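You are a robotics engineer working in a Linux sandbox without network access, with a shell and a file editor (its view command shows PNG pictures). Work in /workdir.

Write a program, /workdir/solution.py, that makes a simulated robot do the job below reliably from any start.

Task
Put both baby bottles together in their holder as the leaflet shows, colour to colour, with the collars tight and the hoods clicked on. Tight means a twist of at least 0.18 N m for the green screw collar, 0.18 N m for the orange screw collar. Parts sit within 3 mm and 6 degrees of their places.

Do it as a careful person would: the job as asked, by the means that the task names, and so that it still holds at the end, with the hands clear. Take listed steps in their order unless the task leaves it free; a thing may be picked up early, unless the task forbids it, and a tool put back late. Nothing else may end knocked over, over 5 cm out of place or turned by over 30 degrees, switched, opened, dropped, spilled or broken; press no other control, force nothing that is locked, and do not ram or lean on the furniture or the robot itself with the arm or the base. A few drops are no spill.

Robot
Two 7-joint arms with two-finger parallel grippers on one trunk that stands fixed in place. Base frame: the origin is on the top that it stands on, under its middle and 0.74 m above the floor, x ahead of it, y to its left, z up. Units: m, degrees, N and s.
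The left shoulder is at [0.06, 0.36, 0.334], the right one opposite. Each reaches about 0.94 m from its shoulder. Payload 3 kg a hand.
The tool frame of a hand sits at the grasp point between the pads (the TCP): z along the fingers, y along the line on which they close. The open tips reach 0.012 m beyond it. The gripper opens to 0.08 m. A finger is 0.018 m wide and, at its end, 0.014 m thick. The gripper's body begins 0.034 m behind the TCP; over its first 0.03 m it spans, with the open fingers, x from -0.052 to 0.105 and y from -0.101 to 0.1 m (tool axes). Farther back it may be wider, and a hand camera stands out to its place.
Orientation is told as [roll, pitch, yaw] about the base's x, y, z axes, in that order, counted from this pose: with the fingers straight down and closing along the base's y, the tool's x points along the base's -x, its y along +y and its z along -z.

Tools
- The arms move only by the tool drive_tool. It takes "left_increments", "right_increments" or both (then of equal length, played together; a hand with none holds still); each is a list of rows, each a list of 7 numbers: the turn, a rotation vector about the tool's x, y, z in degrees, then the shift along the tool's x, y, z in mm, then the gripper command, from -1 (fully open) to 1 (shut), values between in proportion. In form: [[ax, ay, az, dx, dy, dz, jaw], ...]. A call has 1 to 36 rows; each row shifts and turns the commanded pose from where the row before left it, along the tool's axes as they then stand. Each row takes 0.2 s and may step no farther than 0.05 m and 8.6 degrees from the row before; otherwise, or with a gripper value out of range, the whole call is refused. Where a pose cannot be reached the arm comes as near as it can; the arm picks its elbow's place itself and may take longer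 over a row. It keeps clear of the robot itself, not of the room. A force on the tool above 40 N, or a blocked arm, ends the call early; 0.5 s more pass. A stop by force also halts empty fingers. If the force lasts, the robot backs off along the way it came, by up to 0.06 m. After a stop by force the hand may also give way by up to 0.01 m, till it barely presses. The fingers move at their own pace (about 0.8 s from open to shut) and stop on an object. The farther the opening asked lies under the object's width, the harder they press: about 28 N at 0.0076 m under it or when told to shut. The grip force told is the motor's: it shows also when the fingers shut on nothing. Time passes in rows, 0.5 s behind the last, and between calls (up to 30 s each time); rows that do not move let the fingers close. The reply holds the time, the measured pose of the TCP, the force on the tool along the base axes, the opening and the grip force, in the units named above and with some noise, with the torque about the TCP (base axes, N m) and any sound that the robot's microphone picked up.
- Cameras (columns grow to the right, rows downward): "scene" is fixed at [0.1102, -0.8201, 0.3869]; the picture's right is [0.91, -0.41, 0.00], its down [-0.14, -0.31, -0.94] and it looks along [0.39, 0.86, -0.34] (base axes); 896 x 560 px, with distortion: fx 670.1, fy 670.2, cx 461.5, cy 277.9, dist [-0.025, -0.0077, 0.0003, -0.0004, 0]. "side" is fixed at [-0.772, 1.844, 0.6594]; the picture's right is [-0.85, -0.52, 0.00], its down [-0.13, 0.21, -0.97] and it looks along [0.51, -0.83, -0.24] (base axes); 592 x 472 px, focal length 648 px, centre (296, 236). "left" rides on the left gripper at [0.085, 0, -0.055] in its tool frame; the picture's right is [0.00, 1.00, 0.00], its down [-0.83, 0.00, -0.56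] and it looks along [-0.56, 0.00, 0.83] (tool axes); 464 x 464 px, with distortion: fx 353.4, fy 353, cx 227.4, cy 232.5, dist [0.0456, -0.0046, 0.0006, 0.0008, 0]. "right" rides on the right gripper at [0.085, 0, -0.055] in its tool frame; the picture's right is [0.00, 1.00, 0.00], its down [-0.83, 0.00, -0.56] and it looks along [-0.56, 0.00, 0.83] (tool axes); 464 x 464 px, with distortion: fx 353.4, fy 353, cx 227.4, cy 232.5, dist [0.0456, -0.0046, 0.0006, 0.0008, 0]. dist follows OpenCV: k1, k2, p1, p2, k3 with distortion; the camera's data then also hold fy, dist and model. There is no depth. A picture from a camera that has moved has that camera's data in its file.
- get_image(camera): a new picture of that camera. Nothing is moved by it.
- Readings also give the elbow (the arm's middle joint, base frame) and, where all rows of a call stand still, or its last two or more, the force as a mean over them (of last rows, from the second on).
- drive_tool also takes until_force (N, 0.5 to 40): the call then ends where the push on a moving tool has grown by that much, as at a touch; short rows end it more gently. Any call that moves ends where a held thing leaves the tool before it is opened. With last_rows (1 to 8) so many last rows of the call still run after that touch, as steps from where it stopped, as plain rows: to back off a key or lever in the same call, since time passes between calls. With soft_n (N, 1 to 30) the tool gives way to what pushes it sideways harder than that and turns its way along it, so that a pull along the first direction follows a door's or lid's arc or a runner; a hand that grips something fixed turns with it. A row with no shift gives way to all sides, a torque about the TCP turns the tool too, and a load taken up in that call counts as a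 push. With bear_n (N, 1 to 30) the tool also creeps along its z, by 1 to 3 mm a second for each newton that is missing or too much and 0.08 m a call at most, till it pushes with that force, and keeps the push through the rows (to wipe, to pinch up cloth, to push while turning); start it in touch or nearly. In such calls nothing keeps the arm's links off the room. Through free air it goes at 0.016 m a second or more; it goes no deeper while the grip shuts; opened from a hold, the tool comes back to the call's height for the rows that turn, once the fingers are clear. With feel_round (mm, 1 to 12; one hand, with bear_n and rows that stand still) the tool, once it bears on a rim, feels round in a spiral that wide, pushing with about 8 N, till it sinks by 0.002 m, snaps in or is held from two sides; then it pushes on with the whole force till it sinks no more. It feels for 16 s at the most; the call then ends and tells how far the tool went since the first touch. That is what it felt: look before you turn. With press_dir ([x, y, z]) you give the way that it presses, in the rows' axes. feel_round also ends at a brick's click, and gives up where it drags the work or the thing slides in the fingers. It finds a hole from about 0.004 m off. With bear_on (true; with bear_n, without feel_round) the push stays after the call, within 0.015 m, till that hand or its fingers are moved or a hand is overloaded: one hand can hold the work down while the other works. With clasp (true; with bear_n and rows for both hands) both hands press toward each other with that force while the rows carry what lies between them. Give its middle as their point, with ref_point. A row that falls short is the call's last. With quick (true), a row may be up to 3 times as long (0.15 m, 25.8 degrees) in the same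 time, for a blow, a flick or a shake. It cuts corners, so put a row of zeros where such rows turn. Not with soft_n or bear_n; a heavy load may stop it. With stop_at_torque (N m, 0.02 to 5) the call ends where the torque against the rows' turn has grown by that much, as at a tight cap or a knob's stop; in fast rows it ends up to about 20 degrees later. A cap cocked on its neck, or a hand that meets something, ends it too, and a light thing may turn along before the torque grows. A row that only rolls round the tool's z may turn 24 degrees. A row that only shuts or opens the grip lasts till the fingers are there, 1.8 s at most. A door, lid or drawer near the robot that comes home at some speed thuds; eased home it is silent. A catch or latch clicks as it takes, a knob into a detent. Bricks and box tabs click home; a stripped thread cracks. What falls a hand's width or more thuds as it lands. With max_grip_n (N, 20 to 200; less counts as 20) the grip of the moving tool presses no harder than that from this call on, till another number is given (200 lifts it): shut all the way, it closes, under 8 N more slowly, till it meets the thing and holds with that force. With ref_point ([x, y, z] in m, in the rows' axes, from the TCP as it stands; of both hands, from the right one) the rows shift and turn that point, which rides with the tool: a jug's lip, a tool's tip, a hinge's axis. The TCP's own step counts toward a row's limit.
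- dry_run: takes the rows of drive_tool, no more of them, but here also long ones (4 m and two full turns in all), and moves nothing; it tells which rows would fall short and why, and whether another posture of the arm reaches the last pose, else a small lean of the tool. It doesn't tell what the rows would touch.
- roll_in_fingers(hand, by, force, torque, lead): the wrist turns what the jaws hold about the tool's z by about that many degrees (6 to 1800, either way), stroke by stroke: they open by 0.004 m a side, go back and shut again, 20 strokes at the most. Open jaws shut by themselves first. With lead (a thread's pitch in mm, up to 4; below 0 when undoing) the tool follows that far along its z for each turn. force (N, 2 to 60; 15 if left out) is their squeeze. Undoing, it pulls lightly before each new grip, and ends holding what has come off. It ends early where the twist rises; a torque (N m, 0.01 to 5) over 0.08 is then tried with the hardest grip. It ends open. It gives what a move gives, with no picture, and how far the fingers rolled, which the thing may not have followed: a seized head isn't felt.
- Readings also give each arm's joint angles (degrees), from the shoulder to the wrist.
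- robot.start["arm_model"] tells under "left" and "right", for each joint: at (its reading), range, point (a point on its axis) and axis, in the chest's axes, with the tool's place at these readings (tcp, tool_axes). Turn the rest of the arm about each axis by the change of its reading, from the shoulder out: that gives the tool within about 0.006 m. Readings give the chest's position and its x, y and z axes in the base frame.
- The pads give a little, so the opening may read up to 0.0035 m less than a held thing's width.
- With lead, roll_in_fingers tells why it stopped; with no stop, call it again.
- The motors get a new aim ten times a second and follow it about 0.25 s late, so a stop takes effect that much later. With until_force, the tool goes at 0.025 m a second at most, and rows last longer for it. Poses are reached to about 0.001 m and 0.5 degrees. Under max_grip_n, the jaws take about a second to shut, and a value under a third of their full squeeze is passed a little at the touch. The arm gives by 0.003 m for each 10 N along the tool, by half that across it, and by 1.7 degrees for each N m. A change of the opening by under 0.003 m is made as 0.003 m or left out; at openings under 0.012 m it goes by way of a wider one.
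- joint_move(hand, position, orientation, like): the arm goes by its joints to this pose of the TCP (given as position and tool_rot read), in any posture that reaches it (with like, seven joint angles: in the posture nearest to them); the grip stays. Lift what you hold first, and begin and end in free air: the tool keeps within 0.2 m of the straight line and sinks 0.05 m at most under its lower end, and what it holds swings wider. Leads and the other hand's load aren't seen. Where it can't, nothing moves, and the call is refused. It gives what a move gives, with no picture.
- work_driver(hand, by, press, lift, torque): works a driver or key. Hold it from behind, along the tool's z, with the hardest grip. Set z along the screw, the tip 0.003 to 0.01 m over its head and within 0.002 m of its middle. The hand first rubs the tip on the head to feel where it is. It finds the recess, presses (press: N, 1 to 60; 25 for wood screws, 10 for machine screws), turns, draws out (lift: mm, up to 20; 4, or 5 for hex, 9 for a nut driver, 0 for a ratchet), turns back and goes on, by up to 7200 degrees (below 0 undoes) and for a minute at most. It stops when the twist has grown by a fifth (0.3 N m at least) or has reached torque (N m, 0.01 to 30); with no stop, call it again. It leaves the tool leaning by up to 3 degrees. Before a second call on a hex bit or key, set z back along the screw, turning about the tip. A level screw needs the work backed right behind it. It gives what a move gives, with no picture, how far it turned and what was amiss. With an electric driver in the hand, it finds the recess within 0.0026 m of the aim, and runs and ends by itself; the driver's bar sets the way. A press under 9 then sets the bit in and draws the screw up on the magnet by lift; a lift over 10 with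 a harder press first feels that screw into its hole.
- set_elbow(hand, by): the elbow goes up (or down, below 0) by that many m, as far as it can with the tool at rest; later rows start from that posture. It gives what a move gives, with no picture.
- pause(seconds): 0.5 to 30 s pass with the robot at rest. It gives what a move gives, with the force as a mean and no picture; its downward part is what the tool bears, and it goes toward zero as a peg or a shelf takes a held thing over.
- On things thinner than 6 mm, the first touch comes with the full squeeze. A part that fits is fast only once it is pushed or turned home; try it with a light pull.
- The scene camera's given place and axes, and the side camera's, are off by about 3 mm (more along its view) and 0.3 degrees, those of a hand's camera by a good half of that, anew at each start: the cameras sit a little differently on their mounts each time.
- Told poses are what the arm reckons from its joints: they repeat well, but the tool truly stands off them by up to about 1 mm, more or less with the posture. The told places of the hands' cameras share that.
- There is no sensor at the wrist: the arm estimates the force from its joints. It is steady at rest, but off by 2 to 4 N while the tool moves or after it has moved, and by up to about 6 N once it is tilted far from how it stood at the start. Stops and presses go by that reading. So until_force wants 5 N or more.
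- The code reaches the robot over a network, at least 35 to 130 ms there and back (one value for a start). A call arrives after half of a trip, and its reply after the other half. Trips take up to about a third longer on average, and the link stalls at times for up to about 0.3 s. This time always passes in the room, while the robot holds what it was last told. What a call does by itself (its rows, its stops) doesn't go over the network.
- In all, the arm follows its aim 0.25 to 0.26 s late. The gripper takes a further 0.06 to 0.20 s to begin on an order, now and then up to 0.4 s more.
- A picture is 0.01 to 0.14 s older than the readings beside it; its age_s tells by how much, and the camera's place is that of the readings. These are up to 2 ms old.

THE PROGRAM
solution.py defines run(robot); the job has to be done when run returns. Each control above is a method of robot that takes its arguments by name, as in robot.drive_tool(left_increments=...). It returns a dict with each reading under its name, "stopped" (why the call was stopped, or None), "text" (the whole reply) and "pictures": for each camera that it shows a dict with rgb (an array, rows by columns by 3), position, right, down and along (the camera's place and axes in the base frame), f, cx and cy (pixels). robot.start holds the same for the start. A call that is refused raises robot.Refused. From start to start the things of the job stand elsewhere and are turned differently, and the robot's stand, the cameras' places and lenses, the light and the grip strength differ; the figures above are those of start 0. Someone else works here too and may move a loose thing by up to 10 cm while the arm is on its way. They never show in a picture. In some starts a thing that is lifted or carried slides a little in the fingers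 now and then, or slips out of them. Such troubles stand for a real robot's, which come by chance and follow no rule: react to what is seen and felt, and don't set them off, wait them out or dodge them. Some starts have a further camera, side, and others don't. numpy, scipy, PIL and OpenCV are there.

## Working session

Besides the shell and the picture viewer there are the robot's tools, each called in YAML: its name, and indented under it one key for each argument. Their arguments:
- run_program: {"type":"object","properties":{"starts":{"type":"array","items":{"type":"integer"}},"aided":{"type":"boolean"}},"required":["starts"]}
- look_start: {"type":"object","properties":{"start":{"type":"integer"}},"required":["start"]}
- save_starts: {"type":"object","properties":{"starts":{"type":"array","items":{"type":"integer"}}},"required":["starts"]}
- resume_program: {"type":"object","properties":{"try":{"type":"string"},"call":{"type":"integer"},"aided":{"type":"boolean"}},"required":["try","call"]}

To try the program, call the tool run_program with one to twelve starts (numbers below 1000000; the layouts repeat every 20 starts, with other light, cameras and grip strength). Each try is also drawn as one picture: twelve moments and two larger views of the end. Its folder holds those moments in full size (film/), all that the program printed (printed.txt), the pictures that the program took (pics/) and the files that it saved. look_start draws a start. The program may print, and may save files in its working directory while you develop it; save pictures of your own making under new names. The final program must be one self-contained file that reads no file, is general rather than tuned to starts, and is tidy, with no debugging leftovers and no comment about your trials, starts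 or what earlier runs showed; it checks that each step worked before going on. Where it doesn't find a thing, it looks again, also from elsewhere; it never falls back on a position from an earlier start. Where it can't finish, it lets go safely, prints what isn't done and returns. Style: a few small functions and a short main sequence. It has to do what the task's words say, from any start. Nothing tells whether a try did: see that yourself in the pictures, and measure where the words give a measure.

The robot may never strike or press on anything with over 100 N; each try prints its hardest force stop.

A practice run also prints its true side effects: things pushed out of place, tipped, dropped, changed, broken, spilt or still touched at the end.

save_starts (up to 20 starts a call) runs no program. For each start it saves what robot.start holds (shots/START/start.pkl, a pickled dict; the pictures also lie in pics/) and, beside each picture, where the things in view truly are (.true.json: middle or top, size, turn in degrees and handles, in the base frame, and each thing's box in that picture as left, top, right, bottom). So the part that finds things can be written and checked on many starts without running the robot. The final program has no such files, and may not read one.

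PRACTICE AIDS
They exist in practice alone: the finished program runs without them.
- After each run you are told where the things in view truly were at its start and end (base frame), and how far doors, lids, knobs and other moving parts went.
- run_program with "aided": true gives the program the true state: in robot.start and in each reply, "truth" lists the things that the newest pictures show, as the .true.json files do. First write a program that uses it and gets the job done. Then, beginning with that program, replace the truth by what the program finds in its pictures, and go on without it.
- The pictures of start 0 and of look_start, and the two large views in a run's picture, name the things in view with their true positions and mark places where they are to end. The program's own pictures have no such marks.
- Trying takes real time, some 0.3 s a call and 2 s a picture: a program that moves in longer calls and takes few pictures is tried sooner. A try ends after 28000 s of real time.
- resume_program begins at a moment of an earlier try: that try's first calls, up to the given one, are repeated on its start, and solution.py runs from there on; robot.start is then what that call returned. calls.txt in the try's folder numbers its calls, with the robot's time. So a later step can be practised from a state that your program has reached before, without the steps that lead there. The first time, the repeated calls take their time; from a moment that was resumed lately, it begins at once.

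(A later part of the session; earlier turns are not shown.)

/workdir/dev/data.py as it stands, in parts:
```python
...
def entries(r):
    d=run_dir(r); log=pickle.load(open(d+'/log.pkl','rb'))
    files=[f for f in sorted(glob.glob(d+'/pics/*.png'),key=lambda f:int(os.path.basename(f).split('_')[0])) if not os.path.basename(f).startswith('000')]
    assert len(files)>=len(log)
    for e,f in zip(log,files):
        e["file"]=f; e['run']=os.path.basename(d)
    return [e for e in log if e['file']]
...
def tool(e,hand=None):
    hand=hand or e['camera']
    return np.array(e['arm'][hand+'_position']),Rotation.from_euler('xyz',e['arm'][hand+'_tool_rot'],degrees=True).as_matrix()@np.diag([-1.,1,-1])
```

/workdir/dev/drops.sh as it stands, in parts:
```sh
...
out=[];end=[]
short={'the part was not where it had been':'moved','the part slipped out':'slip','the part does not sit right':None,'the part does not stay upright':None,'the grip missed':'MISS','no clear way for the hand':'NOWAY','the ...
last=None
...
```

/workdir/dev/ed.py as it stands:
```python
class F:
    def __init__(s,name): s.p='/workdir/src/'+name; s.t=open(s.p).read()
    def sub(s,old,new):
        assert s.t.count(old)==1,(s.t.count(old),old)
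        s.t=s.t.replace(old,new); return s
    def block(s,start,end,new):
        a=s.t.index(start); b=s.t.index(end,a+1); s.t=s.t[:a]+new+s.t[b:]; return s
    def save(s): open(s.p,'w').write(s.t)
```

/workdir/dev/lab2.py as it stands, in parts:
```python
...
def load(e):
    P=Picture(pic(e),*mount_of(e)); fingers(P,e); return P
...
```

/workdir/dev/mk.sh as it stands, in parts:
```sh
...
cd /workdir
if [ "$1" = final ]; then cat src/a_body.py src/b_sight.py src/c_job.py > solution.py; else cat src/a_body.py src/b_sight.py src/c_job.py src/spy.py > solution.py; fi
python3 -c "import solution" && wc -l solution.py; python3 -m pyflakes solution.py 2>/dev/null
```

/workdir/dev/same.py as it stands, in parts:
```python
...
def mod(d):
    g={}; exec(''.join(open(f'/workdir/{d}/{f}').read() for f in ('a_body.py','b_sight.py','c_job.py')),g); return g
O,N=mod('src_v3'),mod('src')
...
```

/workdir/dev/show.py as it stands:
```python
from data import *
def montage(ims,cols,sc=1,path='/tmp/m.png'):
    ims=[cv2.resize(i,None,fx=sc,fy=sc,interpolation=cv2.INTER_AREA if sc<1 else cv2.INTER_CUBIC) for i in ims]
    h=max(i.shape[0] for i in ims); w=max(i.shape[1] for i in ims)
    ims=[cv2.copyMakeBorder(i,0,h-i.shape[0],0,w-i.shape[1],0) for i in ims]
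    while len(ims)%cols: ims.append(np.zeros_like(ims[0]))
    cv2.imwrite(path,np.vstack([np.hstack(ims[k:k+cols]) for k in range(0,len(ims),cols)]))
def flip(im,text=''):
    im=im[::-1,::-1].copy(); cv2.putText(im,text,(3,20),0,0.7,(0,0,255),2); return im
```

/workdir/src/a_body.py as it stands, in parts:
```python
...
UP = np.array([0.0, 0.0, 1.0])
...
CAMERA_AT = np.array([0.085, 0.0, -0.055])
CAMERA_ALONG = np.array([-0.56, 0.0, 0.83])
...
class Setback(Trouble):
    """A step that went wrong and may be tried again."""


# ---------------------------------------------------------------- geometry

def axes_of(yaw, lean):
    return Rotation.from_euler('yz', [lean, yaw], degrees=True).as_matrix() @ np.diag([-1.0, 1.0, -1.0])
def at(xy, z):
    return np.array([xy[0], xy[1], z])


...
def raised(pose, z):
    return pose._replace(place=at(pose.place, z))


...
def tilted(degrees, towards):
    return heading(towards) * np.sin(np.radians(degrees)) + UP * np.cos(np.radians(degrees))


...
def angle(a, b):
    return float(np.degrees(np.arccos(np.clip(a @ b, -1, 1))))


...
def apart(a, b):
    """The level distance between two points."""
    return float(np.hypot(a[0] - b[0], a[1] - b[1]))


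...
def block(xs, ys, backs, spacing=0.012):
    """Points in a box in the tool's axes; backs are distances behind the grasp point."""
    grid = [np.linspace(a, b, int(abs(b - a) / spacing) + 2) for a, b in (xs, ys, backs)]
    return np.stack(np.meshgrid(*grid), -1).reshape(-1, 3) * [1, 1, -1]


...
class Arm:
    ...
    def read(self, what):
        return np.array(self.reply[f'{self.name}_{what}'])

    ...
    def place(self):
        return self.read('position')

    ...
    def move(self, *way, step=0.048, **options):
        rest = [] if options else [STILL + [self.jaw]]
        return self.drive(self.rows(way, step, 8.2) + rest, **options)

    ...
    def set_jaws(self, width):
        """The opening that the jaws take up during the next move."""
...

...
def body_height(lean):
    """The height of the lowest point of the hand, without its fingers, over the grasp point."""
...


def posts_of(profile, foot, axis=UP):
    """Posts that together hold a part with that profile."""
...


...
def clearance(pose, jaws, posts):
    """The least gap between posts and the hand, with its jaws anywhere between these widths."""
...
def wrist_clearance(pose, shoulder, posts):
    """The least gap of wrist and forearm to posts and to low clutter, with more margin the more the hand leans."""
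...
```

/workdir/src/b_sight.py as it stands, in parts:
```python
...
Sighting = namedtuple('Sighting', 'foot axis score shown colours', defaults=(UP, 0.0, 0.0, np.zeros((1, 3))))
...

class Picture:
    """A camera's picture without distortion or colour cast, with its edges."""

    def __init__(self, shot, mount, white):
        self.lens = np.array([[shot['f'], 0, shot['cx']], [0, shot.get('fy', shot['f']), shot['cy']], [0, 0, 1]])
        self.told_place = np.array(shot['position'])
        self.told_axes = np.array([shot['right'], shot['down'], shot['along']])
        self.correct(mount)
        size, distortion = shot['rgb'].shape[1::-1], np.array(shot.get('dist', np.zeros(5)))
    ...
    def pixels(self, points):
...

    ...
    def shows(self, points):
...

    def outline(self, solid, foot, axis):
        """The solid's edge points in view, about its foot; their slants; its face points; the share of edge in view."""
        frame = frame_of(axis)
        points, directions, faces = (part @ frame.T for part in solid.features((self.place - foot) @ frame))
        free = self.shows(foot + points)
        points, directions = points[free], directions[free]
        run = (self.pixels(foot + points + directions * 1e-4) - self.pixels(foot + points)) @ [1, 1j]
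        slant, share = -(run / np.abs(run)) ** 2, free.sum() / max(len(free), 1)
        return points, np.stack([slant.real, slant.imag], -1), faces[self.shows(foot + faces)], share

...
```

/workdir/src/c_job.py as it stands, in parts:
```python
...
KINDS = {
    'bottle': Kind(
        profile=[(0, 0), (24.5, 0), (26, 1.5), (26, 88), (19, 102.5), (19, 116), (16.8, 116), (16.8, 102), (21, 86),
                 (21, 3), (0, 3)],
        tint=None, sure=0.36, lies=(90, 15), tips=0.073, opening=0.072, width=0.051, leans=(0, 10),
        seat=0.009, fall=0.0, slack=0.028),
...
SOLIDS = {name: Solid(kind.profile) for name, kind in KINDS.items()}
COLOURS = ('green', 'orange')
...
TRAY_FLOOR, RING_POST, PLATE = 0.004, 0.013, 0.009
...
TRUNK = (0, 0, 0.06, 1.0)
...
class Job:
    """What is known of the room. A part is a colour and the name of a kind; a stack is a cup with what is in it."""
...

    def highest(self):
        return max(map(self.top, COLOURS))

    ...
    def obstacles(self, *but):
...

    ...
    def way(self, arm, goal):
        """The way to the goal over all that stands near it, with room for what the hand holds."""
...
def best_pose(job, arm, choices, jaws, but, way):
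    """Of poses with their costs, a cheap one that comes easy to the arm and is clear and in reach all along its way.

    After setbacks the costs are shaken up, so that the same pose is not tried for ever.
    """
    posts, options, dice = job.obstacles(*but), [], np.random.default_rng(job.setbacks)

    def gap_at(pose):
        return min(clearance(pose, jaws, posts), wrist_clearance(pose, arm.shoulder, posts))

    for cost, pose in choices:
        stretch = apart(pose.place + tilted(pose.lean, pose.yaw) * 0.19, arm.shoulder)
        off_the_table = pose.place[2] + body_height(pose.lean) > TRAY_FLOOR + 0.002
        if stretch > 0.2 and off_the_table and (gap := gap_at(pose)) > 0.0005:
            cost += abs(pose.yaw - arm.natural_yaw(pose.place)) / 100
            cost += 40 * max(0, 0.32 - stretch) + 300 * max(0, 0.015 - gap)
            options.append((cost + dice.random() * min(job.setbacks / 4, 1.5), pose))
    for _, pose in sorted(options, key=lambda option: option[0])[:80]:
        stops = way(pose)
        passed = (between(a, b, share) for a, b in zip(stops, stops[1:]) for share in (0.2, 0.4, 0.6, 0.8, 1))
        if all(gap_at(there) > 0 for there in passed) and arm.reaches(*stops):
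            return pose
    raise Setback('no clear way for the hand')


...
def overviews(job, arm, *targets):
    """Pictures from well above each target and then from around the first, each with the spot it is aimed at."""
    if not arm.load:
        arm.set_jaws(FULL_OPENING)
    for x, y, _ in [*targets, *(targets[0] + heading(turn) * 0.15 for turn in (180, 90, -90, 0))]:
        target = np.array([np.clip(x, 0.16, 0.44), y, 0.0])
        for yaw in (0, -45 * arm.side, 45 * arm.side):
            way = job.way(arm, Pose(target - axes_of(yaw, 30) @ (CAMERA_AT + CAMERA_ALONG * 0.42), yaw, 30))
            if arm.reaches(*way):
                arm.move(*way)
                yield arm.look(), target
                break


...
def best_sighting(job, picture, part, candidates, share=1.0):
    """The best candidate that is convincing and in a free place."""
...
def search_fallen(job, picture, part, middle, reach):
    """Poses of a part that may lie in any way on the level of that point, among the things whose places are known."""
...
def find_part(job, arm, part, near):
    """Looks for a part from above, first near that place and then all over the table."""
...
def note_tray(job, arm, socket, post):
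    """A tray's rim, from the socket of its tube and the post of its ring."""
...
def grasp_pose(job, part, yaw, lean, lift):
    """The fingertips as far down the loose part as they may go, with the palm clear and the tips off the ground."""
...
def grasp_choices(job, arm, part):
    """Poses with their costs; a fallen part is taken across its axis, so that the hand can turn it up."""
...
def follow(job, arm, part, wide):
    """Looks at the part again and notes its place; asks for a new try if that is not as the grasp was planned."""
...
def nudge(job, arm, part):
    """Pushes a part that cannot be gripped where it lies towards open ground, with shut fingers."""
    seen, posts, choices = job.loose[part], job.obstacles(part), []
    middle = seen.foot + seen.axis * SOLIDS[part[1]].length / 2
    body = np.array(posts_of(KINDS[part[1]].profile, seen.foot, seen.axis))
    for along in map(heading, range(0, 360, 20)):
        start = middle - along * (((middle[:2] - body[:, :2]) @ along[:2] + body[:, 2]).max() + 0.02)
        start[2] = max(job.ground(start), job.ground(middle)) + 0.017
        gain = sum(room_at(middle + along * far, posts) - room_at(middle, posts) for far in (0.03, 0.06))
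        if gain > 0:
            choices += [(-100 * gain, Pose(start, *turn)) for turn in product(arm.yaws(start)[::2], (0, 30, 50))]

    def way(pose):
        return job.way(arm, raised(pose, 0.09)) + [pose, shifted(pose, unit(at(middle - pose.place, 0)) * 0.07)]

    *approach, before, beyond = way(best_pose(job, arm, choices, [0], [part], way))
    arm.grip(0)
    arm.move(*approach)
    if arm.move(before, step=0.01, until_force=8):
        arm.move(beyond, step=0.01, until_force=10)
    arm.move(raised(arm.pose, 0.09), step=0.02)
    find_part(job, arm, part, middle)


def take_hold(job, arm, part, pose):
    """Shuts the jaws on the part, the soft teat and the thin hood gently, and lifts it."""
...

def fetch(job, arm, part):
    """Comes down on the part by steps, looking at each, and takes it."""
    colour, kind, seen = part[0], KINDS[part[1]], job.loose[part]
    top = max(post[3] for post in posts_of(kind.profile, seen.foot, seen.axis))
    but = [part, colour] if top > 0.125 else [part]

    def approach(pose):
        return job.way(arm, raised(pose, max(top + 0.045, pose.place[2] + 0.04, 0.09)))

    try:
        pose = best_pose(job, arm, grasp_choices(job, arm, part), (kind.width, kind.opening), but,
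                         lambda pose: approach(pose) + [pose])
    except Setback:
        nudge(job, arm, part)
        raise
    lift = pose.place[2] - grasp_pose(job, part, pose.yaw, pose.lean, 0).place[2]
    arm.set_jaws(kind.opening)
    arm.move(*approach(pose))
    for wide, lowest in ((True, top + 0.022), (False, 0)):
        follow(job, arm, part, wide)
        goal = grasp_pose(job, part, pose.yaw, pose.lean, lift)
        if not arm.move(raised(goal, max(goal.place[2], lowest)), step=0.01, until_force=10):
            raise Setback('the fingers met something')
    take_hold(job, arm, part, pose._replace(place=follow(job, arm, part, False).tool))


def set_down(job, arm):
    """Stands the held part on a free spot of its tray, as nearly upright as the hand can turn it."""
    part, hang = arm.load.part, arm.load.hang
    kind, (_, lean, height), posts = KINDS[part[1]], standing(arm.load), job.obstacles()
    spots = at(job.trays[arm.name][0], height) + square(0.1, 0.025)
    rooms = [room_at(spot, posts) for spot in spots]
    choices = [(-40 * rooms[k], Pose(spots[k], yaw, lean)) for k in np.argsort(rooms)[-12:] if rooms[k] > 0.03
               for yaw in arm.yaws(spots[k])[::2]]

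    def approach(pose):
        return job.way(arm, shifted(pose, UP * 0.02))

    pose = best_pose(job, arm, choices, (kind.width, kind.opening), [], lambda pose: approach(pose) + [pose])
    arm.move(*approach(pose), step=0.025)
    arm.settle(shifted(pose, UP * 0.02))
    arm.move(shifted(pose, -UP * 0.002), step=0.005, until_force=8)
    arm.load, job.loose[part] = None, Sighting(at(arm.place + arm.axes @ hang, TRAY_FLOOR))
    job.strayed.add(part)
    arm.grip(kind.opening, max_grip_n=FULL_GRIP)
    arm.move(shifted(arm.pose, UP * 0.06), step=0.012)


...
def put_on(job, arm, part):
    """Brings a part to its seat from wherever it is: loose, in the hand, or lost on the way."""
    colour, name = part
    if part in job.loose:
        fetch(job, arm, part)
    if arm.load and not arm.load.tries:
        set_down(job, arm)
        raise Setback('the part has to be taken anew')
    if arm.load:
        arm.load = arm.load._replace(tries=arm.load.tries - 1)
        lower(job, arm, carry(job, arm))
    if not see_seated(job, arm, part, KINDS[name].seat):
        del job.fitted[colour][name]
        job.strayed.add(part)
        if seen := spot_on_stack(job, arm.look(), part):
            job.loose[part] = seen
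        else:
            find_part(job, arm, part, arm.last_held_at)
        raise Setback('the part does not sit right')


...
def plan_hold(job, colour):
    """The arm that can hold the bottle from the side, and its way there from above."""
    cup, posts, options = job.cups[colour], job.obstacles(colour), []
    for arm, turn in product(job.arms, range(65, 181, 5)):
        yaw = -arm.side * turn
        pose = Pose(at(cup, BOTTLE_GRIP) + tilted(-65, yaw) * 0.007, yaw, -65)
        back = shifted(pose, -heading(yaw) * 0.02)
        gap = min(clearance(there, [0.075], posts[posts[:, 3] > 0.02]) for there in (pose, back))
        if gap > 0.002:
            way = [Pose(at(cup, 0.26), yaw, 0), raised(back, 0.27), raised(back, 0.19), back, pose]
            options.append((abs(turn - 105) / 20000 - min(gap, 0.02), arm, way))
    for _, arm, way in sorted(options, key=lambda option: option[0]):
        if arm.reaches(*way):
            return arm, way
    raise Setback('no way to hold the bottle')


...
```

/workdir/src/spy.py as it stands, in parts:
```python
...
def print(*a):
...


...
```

View /tmp/m.png

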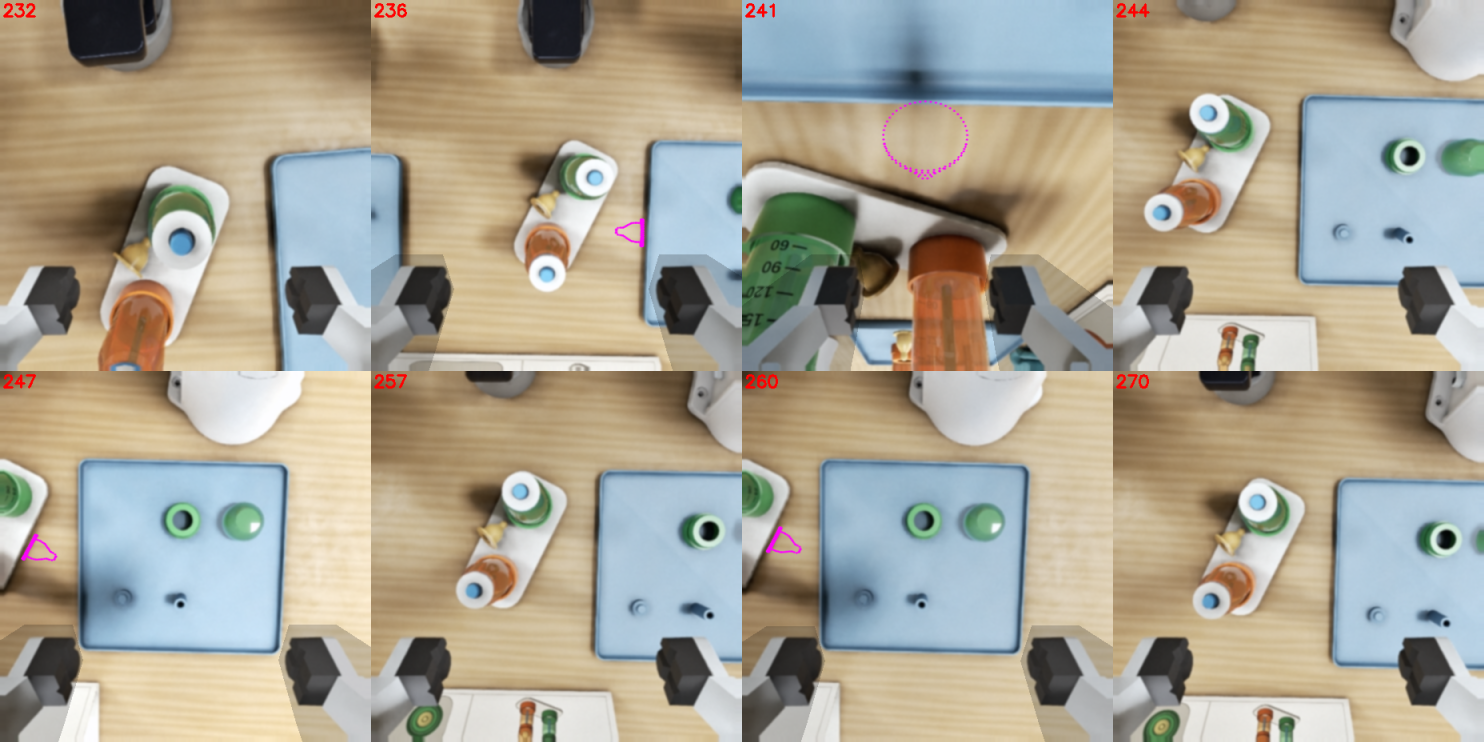

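```bash
cd /workdir && python3 - <<'E'
import glob,re
n=0
for f in sorted(glob.glob('runs/0[23]*_start*/notes.txt')):
    L=open(f).read().splitlines(); n+=1
    for k,l in enumerate(L):
        if 'slipped out' in l and not any('FORCED' in x for x in L[max(0,k-6):k]):
            prev=[x for x in L[max(0,k-5):k] if 'stop:' in x or 'moved' in x or 'heard' in x]
            nxt=[x for x in L[k:k+10] if 'found again' in x][:1]
            print(f.split('/')[1],re.sub(r'.*Setback in ','',l)[:60],'|',[re.sub(r'\s+',' ',p)[-70:] for p in prev][-1:], [re.sub(r'.*\) ','',x)[:45] for x in nxt])
print(n)
E
```

```text
026_start20 fetch ('fetch', ('green', 'bottle')) the part slipped out | ['ft hand): the held thing left the tool; the commanded pose is now the '] ['[0.3514 0.4474 0.004 ]']
026_start26 carry ('carry', ('orange', 'hood')) the part slipped out | ['424 heard: thud'] []
026_start26     raise Setback('the part slipped out') | [] []
026_start26 <run_path>.Setback: the part slipped out | [] []
030_start23 fetch ('fetch', ('orange', 'hood')) the part slipped out | ['ght hand): the held thing left the tool; the commanded pose is now the'] ['[ 0.2995 -0.4275  0.0283] tilt 0 to 0 score 0']
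031_start22 fetch ('fetch', ('orange', 'bottle')) the part slipped out | ['ght hand): the held thing left the tool; the commanded pose is now the'] ['[ 0.373  -0.4063  0.062 ] tilt 0 to 0 score 0']
032_start31 fetch ('fetch', ('green', 'hood')) the part slipped out | ["') [0.305, 0.418, 0.029] -> [0.302, 0.421, 0.029] tilt 0 hand at 0.049"] ['[0.303  0.4198 0.0283] tilt 0 to 0 score 0.69']
033_start47 fetch ('fetch', ('orange', 'bottle')) the part slipped out | ['ght hand): the held thing left the tool; the commanded pose is now the'] ['[ 0.3669 -0.4672  0.062 ] tilt 0 to 0 score 0']
033_start47 carry ('carry', ('orange', 'ring')) the part slipped out | ['180 heard: thud'] ['[ 0.3293 -0.1217  0.0062] tilt 0 to 0 score 0']
64
```

```bash
cd /workdir/dev && nproc && cat > fall1.py <<'E'
from lab2 import *
import sys, multiprocessing as mp
class R: pass
def job_of(e):
    j=Job.__new__(Job); j.cups=dict(e['cups']); j.trays=e['trays']; j.fitted=e['fitted']; j.strayed=set(e['strayed']); j.fixtures=[TRUNK]; j.setbacks=0
    j.loose={k:Sighting(*v) for k,v in e['loose'].items() if v}; return j
def one(e):
    cv2.setNumThreads(1)
    part=e['label'][1]; j=job_of(e); j.loose.pop(part,None); j.strayed.add(part); P=load(e)
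    p,A=tool(e); middle=p+A@(CAMERA_AT+CAMERA_ALONG*0.42)
    t=e['truth'][part]; c=np.array(t['centre']); inview=bool(P.shows(c[None])[0]) and part in e['seen']
    t0=time.time(); s=best_sighting(j,P,part,search_fallen(j,P,part,at(middle,TRAY_FLOOR),0.24))
    err=np.linalg.norm(s.foot+s.axis*SOLIDS[part[1]].length/2-c)*1000 if s else None
    return e['run'],e['call'],part[1],t['tilt'],inview,s and round(s.score,2),s and round(err),s and round(angle(s.axis,UP)),round(time.time()-t0,1)
if __name__=='__main__':
    es=[]
    for r in sum((runs(x) for x in ('029','030','031','032','033')),[]):
        try: x=[e for e in entries(r) if e['label'] and e['label'][0]=='find_part' and 'strayed' in e and 'trays' in e and e['label'][1] in e['truth']]
        except Exception as z: continue
        seen={}
        for e in x:
            k=(e['label'][1],tuple(np.round(e['truth'][e['label'][1]]['centre'],2))); seen[k]=seen.get(k,0)+1
            if seen[k]<=3: es.append(e)
    with mp.Pool(int(os.cpu_count())) as p: out=p.map(one,es,1)
    pickle.dump(out,open('/tmp/fall_%s.pkl'%sys.argv[1],'wb'))
    for n in KINDS:
        o=[x for x in out if x[2]==n]
        print(n,len(o),'good',sorted(x[5] for x in o if x[5] and x[6]<12),'FALSE',[(x[0][1:3]+'/'+x[0][-2:],x[1],x[5],x[6],x[4]) for x in o if x[5] and x[6]>=12],'MISSED',[(x[0][1:3]+'/'+x[0][-2:],x[1],x[3]) for x in o if not x[5] and x[4]],'t',max([x[-1] for x in o] or [0]))
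E
time OMP_NUM_THREADS=1 OPENBLAS_NUM_THREADS=1 python3 fall1.py old
```

```text
2
bottle 17 good [0.39, 0.44, 0.45, 0.45, 0.48, 0.5, 0.5, 0.55, 0.6, 0.63] FALSE [('31/21', 80, 0.46, 30, True), ('31/29', 78, 0.56, 504, False)] MISSED [('29/22', 79, 90), ('29/22', 85, 90), ('31/21', 88, 142)] t 29.8
tube 2 good [0.44, 0.46] FALSE [] MISSED [] t 5.8
ring 9 good [0.63, 0.67, 0.68, 0.77, 0.79, 0.8, 0.82, 0.84] FALSE [('29/21', 167, 0.63, 143, True)] MISSED [] t 1.5
teat 6 good [0.55] FALSE [('30/21', 369, 0.5, 341, True), ('31/25', 219, 0.47, 173, True), ('33/47', 236, 0.51, 164, True)] MISSED [('33/47', 244, 114)] t 10.0
collar 9 good [0.48, 0.51, 0.55, 0.58, 0.59, 0.6, 0.63, 0.65] FALSE [] MISSED [] t 16.8
hood 5 good [0.64, 0.69, 0.7, 0.7, 0.72] FALSE [] MISSED [] t 12.2
real	4m27.007s
user	8m43.790s
sys	0m0.406s
```

```bash
cd /workdir && python3 - <<'E'
import sys; sys.path.insert(0,'dev')
from ed import F
F('b_sight.py').sub('''        run = (self.pixels(foot + points + directions * 1e-4) - self.pixels(foot + points)) @ [1, 1j]
        slant, share = -(run / np.abs(run)) ** 2, free.sum() / max(len(free), 1)
''','''        pixels = self.pixels(foot + points) @ [1, 1j]
        run = self.pixels(foot + points + directions * 1e-4) @ [1, 1j] - pixels
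        slant, share = -(run / np.abs(run)) ** 2, free.sum() / max(len(free), 1)
        if angle(axis, UP) > 45 and share:
            slant *= evenly(pixels, 0.005 * self.lens[0, 0] / np.linalg.norm(self.place - foot))
''').sub('''class Picture:''','''def evenly(pixels, cell):
    """Weights under which crowded points, as on a rim seen edge on, count for no more than a single line."""
    _, cells, crowds = np.unique(np.round(pixels / cell), return_inverse=True, return_counts=True)
    return len(pixels) / len(crowds) / crowds[cells]


class Picture:''').save()
E
cd dev; time OMP_NUM_THREADS=1 OPENBLAS_NUM_THREADS=1 python3 fall1.py new
```

```text
bottle 17 good [0.37, 0.4, 0.44, 0.49, 0.5, 0.53, 0.55, 0.57, 0.6, 0.61, 0.61, 0.63] FALSE [('31/21', 80, 0.5, 30, True), ('31/21', 88, 0.4, 30, True)] MISSED [] t 29.3
tube 2 good [0.54, 0.54] FALSE [] MISSED [] t 6.0
ring 9 good [0.63, 0.67, 0.68, 0.77, 0.79, 0.8, 0.82, 0.84] FALSE [('29/21', 167, 0.63, 143, True)] MISSED [] t 1.4
teat 6 good [0.44, 0.45, 0.55, 0.55] FALSE [('30/21', 369, 0.54, 341, True)] MISSED [] t 9.2
collar 9 good [0.48, 0.51, 0.55, 0.58, 0.6, 0.63, 0.64, 0.65] FALSE [] MISSED [] t 17.9
hood 5 good [0.64, 0.68, 0.69, 0.7, 0.72] FALSE [] MISSED [] t 12.9
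real	4m18.889s
user	8m28.983s
sys	0m0.494s
```

```bash
cd /workdir/dev && cat > plan1.py <<'E'
from fall1 import *
class A(Arm):
    def __init__(s,name):
        s.name=name; s.side=1 if name=='left' else -1; s.shoulder=np.array([0.06,0.36*s.side,0.334]); s.load=None
def full_job(e):
    j=job_of(e); j.arms=[A('left'),A('right')]
    for arm,c in zip(j.arms,COLOURS):
        e0=[x for x in entries(e['run']) if (c,'ring') in x.get('loose',{})][0]
        note_tray(j,arm,e0['loose'][c,'tube'][0],e0['loose'][c,'ring'][0])
    foot=e['truth']['leaflet']['centre'][0]-0.097
    j.fixtures += [(foot + 0.015 + 0.72 * z, y, 0.02, z + 0.02) for y, z in product(np.arange(-0.24, 0.25, 0.02), np.arange(0, 0.26, 0.02))]
    return j
if __name__=='__main__':
    e=entries('033_start41')[-1]; e=[x for x in entries('033_start41') if 'loose' in x][-1]; j=full_job(e); part=('orange','bottle'); arm=j.arms[1]
    ax=tilted(88,-126); j.loose[part]=Sighting(np.array([0.3766,-0.4307,0.03])-ax*0.058,ax)
    k=KINDS['bottle']
    for cost,p in sorted(grasp_choices(j,arm,part),key=lambda c:c[0]):
        each={o[1]:round(clearance(p,(k.width,k.opening),np.array(posts_of(KINDS[o[1]].profile,s.foot)))*1000) for o,s in j.loose.items() if o!=part and o[0]=='orange'}
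        print(round(cost,1),p.place.round(3),round(p.yaw),p.lean,'stretch %.2f'%apart(p.place+tilted(p.lean,p.yaw)*0.19,arm.shoulder),'low %.0f'%(1000*(p.place[2]+body_height(p.lean))),each,'fix',round(1000*clearance(p,(k.width,k.opening),np.array(j.fixtures))),'wrist',round(1000*wrist_clearance(p,arm.shoulder,j.obstacles(part))))
E
python3 plan1.py | head -40
```

```text
0.6 [ 0.36  -0.454  0.031] 54 -25 stretch 0.30 low 32 {'ring': 158, 'collar': 42, 'hood': -16, 'tube': 86, 'teat': 121} fix 0 wrist 104
0.7 [ 0.361 -0.453  0.031] 54 -15 stretch 0.30 low 53 {'ring': 147, 'collar': 40, 'hood': -16, 'tube': 72, 'teat': 114} fix 1 wrist 99
0.7 [ 0.358 -0.456  0.032] -126 55 stretch 0.30 low 16 {'ring': 170, 'collar': 52, 'hood': -16, 'tube': 96, 'teat': 142} fix 2 wrist 68
0.7 [ 0.36  -0.454  0.031] -126 30 stretch 0.30 low 45 {'ring': 124, 'collar': 42, 'hood': -16, 'tube': 45, 'teat': 125} fix 0 wrist 106
0.8 [ 0.359 -0.455  0.032] -126 45 stretch 0.30 low 28 {'ring': 152, 'collar': 52, 'hood': -16, 'tube': 75, 'teat': 136} fix 1 wrist 89
0.8 [ 0.36  -0.453  0.031] -126 20 stretch 0.30 low 56 {'ring': 108, 'collar': 41, 'hood': -16, 'tube': 28, 'teat': 117} fix 1 wrist 101
0.8 [ 0.362 -0.45   0.031] 54 0 stretch 0.32 low 65 {'ring': 131, 'collar': 36, 'hood': -16, 'tube': 48, 'teat': 103} fix 3 wrist 92
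1.8 [ 0.36  -0.454  0.035] 54 -25 stretch 0.30 low 36 {'ring': 158, 'collar': 46, 'hood': -16, 'tube': 86, 'teat': 121} fix 4 wrist 105
1.9 [ 0.361 -0.453  0.035] 54 -15 stretch 0.30 low 57 {'ring': 147, 'collar': 42, 'hood': -16, 'tube': 72, 'teat': 114} fix 5 wrist 100
1.9 [ 0.358 -0.456  0.036] -126 55 stretch 0.30 low 20 {'ring': 170, 'collar': 52, 'hood': -16, 'tube': 96, 'teat': 142} fix 4 wrist 72
1.9 [ 0.36  -0.454  0.035] -126 30 stretch 0.30 low 49 {'ring': 124, 'collar': 46, 'hood': -16, 'tube': 45, 'teat': 125} fix 4 wrist 110
2.0 [ 0.359 -0.455  0.036] -126 45 stretch 0.30 low 32 {'ring': 152, 'collar': 52, 'hood': -16, 'tube': 75, 'teat': 136} fix 5 wrist 92
2.0 [ 0.36  -0.453  0.035] -126 20 stretch 0.30 low 60 {'ring': 108, 'collar': 44, 'hood': -16, 'tube': 28, 'teat': 117} fix 5 wrist 101
2.0 [ 0.362 -0.45   0.035] 54 0 stretch 0.32 low 69 {'ring': 131, 'collar': 40, 'hood': -16, 'tube': 52, 'teat': 103} fix 7 wrist 92
3.0 [ 0.36  -0.454  0.039] 54 -25 stretch 0.30 low 40 {'ring': 158, 'collar': 47, 'hood': -16, 'tube': 86, 'teat': 121} fix 8 wrist 105
3.1 [ 0.361 -0.453  0.039] 54 -15 stretch 0.30 low 61 {'ring': 147, 'collar': 46, 'hood': -16, 'tube': 74, 'teat': 114} fix 9 wrist 100
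3.1 [ 0.358 -0.456  0.04 ] -126 55 stretch 0.30 low 24 {'ring': 170, 'collar': 52, 'hood': -14, 'tube': 96, 'teat': 142} fix 8 wrist 76
3.1 [ 0.36  -0.454  0.039] -126 30 stretch 0.30 low 53 {'ring': 124, 'collar': 50, 'hood': -16, 'tube': 45, 'teat': 125} fix 8 wrist 111
3.2 [ 0.359 -0.455  0.04 ] -126 45 stretch 0.30 low 36 {'ring': 152, 'collar': 52, 'hood': -15, 'tube': 75, 'teat': 136} fix 9 wrist 96
3.2 [ 0.36  -0.453  0.039] -126 20 stretch 0.30 low 64 {'ring': 108, 'collar': 46, 'hood': -16, 'tube': 31, 'teat': 117} fix 9 wrist 102
3.2 [ 0.362 -0.45   0.039] 54 0 stretch 0.32 low 73 {'ring': 131, 'collar': 41, 'hood': -14, 'tube': 56, 'teat': 103} fix 11 wrist 92
3.7 [ 0.361 -0.452  0.031] -126 10 stretch 0.31 low 61 {'ring': 94, 'collar': 37, 'hood': -16, 'tube': 13, 'teat': 110} fix 2 wrist 98
4.2 [ 0.361 -0.452  0.035] -126 10 stretch 0.31 low 65 {'ring': 94, 'collar': 41, 'hood': -16, 'tube': 13, 'teat': 110} fix 6 wrist 98
4.7 [ 0.361 -0.452  0.039] -126 10 stretch 0.31 low 69 {'ring': 94, 'collar': 45, 'hood': -15, 'tube': 15, 'teat': 110} fix 10 wrist 98
10.1 [ 0.362 -0.45   0.031] -126 0 stretch 0.32 low 65 {'ring': 84, 'collar': 36, 'hood': -16, 'tube': 0, 'teat': 103} fix 3 wrist 92
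11.3 [ 0.362 -0.45   0.035] -126 0 stretch 0.32 low 69 {'ring': 84, 'collar': 40, 'hood': -16, 'tube': 0, 'teat': 103} fix 7 wrist 92
11.4 [ 0.362 -0.451  0.035] 54 10 stretch 0.33 low 65 {'ring': 118, 'collar': 36, 'hood': -16, 'tube': 35, 'teat': 93} fix 6 wrist 80
12.5 [ 0.362 -0.45   0.039] -126 0 stretch 0.32 low 73 {'ring': 84, 'collar': 41, 'hood': -14, 'tube': 0, 'teat': 103} fix 11 wrist 92
12.6 [ 0.362 -0.451  0.039] 54 10 stretch 0.33 low 69 {'ring': 118, 'collar': 39, 'hood': -13, 'tube': 39, 'teat': 95} fix 10 wrist 80
13.6 [ 0.363 -0.45   0.042] -126 -15 stretch 0.34 low 64 {'ring': 71, 'collar': 38, 'hood': -11, 'tube': -12, 'teat': 90} fix 12 wrist 81
```

```bash
cd /workdir && python3 - <<'E'
import sys; sys.path.insert(0,'dev')
from ed import F
F('a_body.py').sub('''    """A step that went wrong and may be tried again."""
''','''    """A step that went wrong and may be tried again."""


class NoWay(Setback):
    """No pose of the hand is both clear and in reach."""
''').save()
f=F('c_job.py')
f.sub("raise Setback('no clear way for the hand')","raise NoWay('no clear way for the hand')")
f.sub("raise Setback('no way to hold the bottle')","raise NoWay('no way to hold the bottle')")
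f.sub("for yaw in (0, -45 * arm.side, 45 * arm.side):","for yaw in np.roll([0, -45, 45], job.setbacks // 3) * arm.side:")
f.sub('''    def highest(self):''','''    def top_of_loose(self, part):
        return max(post[3] for post in posts_of(KINDS[part[1]].profile, self.loose[part].foot, self.loose[part].axis))

    def highest(self):''')
f.sub('''    arm.move(raised(arm.pose, 0.09), step=0.02)
    find_part(job, arm, part, middle)
''','''    arm.move(raised(arm.pose, 0.09), step=0.02)
''')
f.block('def fetch(job, arm, part):','def set_down(job, arm):','''def way_over(job, arm, part, pose):
    return job.way(arm, raised(pose, max(job.top_of_loose(part) + 0.045, pose.place[2] + 0.04, 0.09)))


def plan_grasp(job, arm, part, *but):
    """The pose in which to grip the part, taking no account of the other parts named."""
    kind, its_stack = KINDS[part[1]], [part[0]] if job.top_of_loose(part) > 0.125 else []
    return best_pose(job, arm, grasp_choices(job, arm, part), (kind.width, kind.opening), [part, *its_stack, *but],
                     lambda pose: way_over(job, arm, part, pose) + [pose])


def fetch(job, arm, part):
    """Comes down on the part by steps, looking at each, and takes it."""
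    pose = plan_grasp(job, arm, part)
    lift = pose.place[2] - grasp_pose(job, part, pose.yaw, pose.lean, 0).place[2]
    arm.set_jaws(KINDS[part[1]].opening)
    arm.move(*way_over(job, arm, part, pose))
    for wide, lowest in ((True, job.top_of_loose(part) + 0.022), (False, 0)):
        follow(job, arm, part, wide)
        goal = grasp_pose(job, part, pose.yaw, pose.lean, lift)
        if not arm.move(raised(goal, max(goal.place[2], lowest)), step=0.01, until_force=10):
            raise Setback('the fingers met something')
    take_hold(job, arm, part, pose._replace(place=follow(job, arm, part, False).tool))


def in_the_way(job, arm, part):
    """A neighbour that can be set aside, and without which the part could be gripped."""
    for other, seen in job.loose.items():
        if other != part and other[1] != 'tube' and apart(seen.foot, job.loose[part].foot) < 0.15:
            with suppress(NoWay):
                plan_grasp(job, arm, part, other)
                plan_grasp(job, arm, other)
                return other
    return None


def take(job, arm, part):
    """Fetches the part. Where it is hemmed in, fetches what is in the way, or else nudges it and looks again."""
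    try:
        return fetch(job, arm, part)
    except NoWay:
        if neighbour := in_the_way(job, arm, part):
            return fetch(job, arm, neighbour)
        with suppress(NoWay):
            nudge(job, arm, part)
        find_part(job, arm, part, job.loose[part].foot)
        raise


''')
f.sub('''    if part in job.loose:
        fetch(job, arm, part)
    if arm.load and not arm.load.tries:
''','''    if part in job.loose and not arm.load:
        take(job, arm, part)
    if arm.load and (arm.load.part != part or not arm.load.tries):
''')
f.save()
E
sed -i "s/'the part does not stay upright':None/'the part has to be taken anew':None/" dev/drops.sh
dev/mk.sh final; python3 dev/lint.py | grep -v "unused local"; dev/mk.sh
```

```text
1312 solution.py
UNDEFINED self in top
UNDEFINED colour in top
unused globals {'run'}
longest [(27, 'tighten'), (24, 'calibrate'), (23, 'best_pose'), (22, 'features_of'), (22, 'carry')] maxlen 120
1570 solution.py
```

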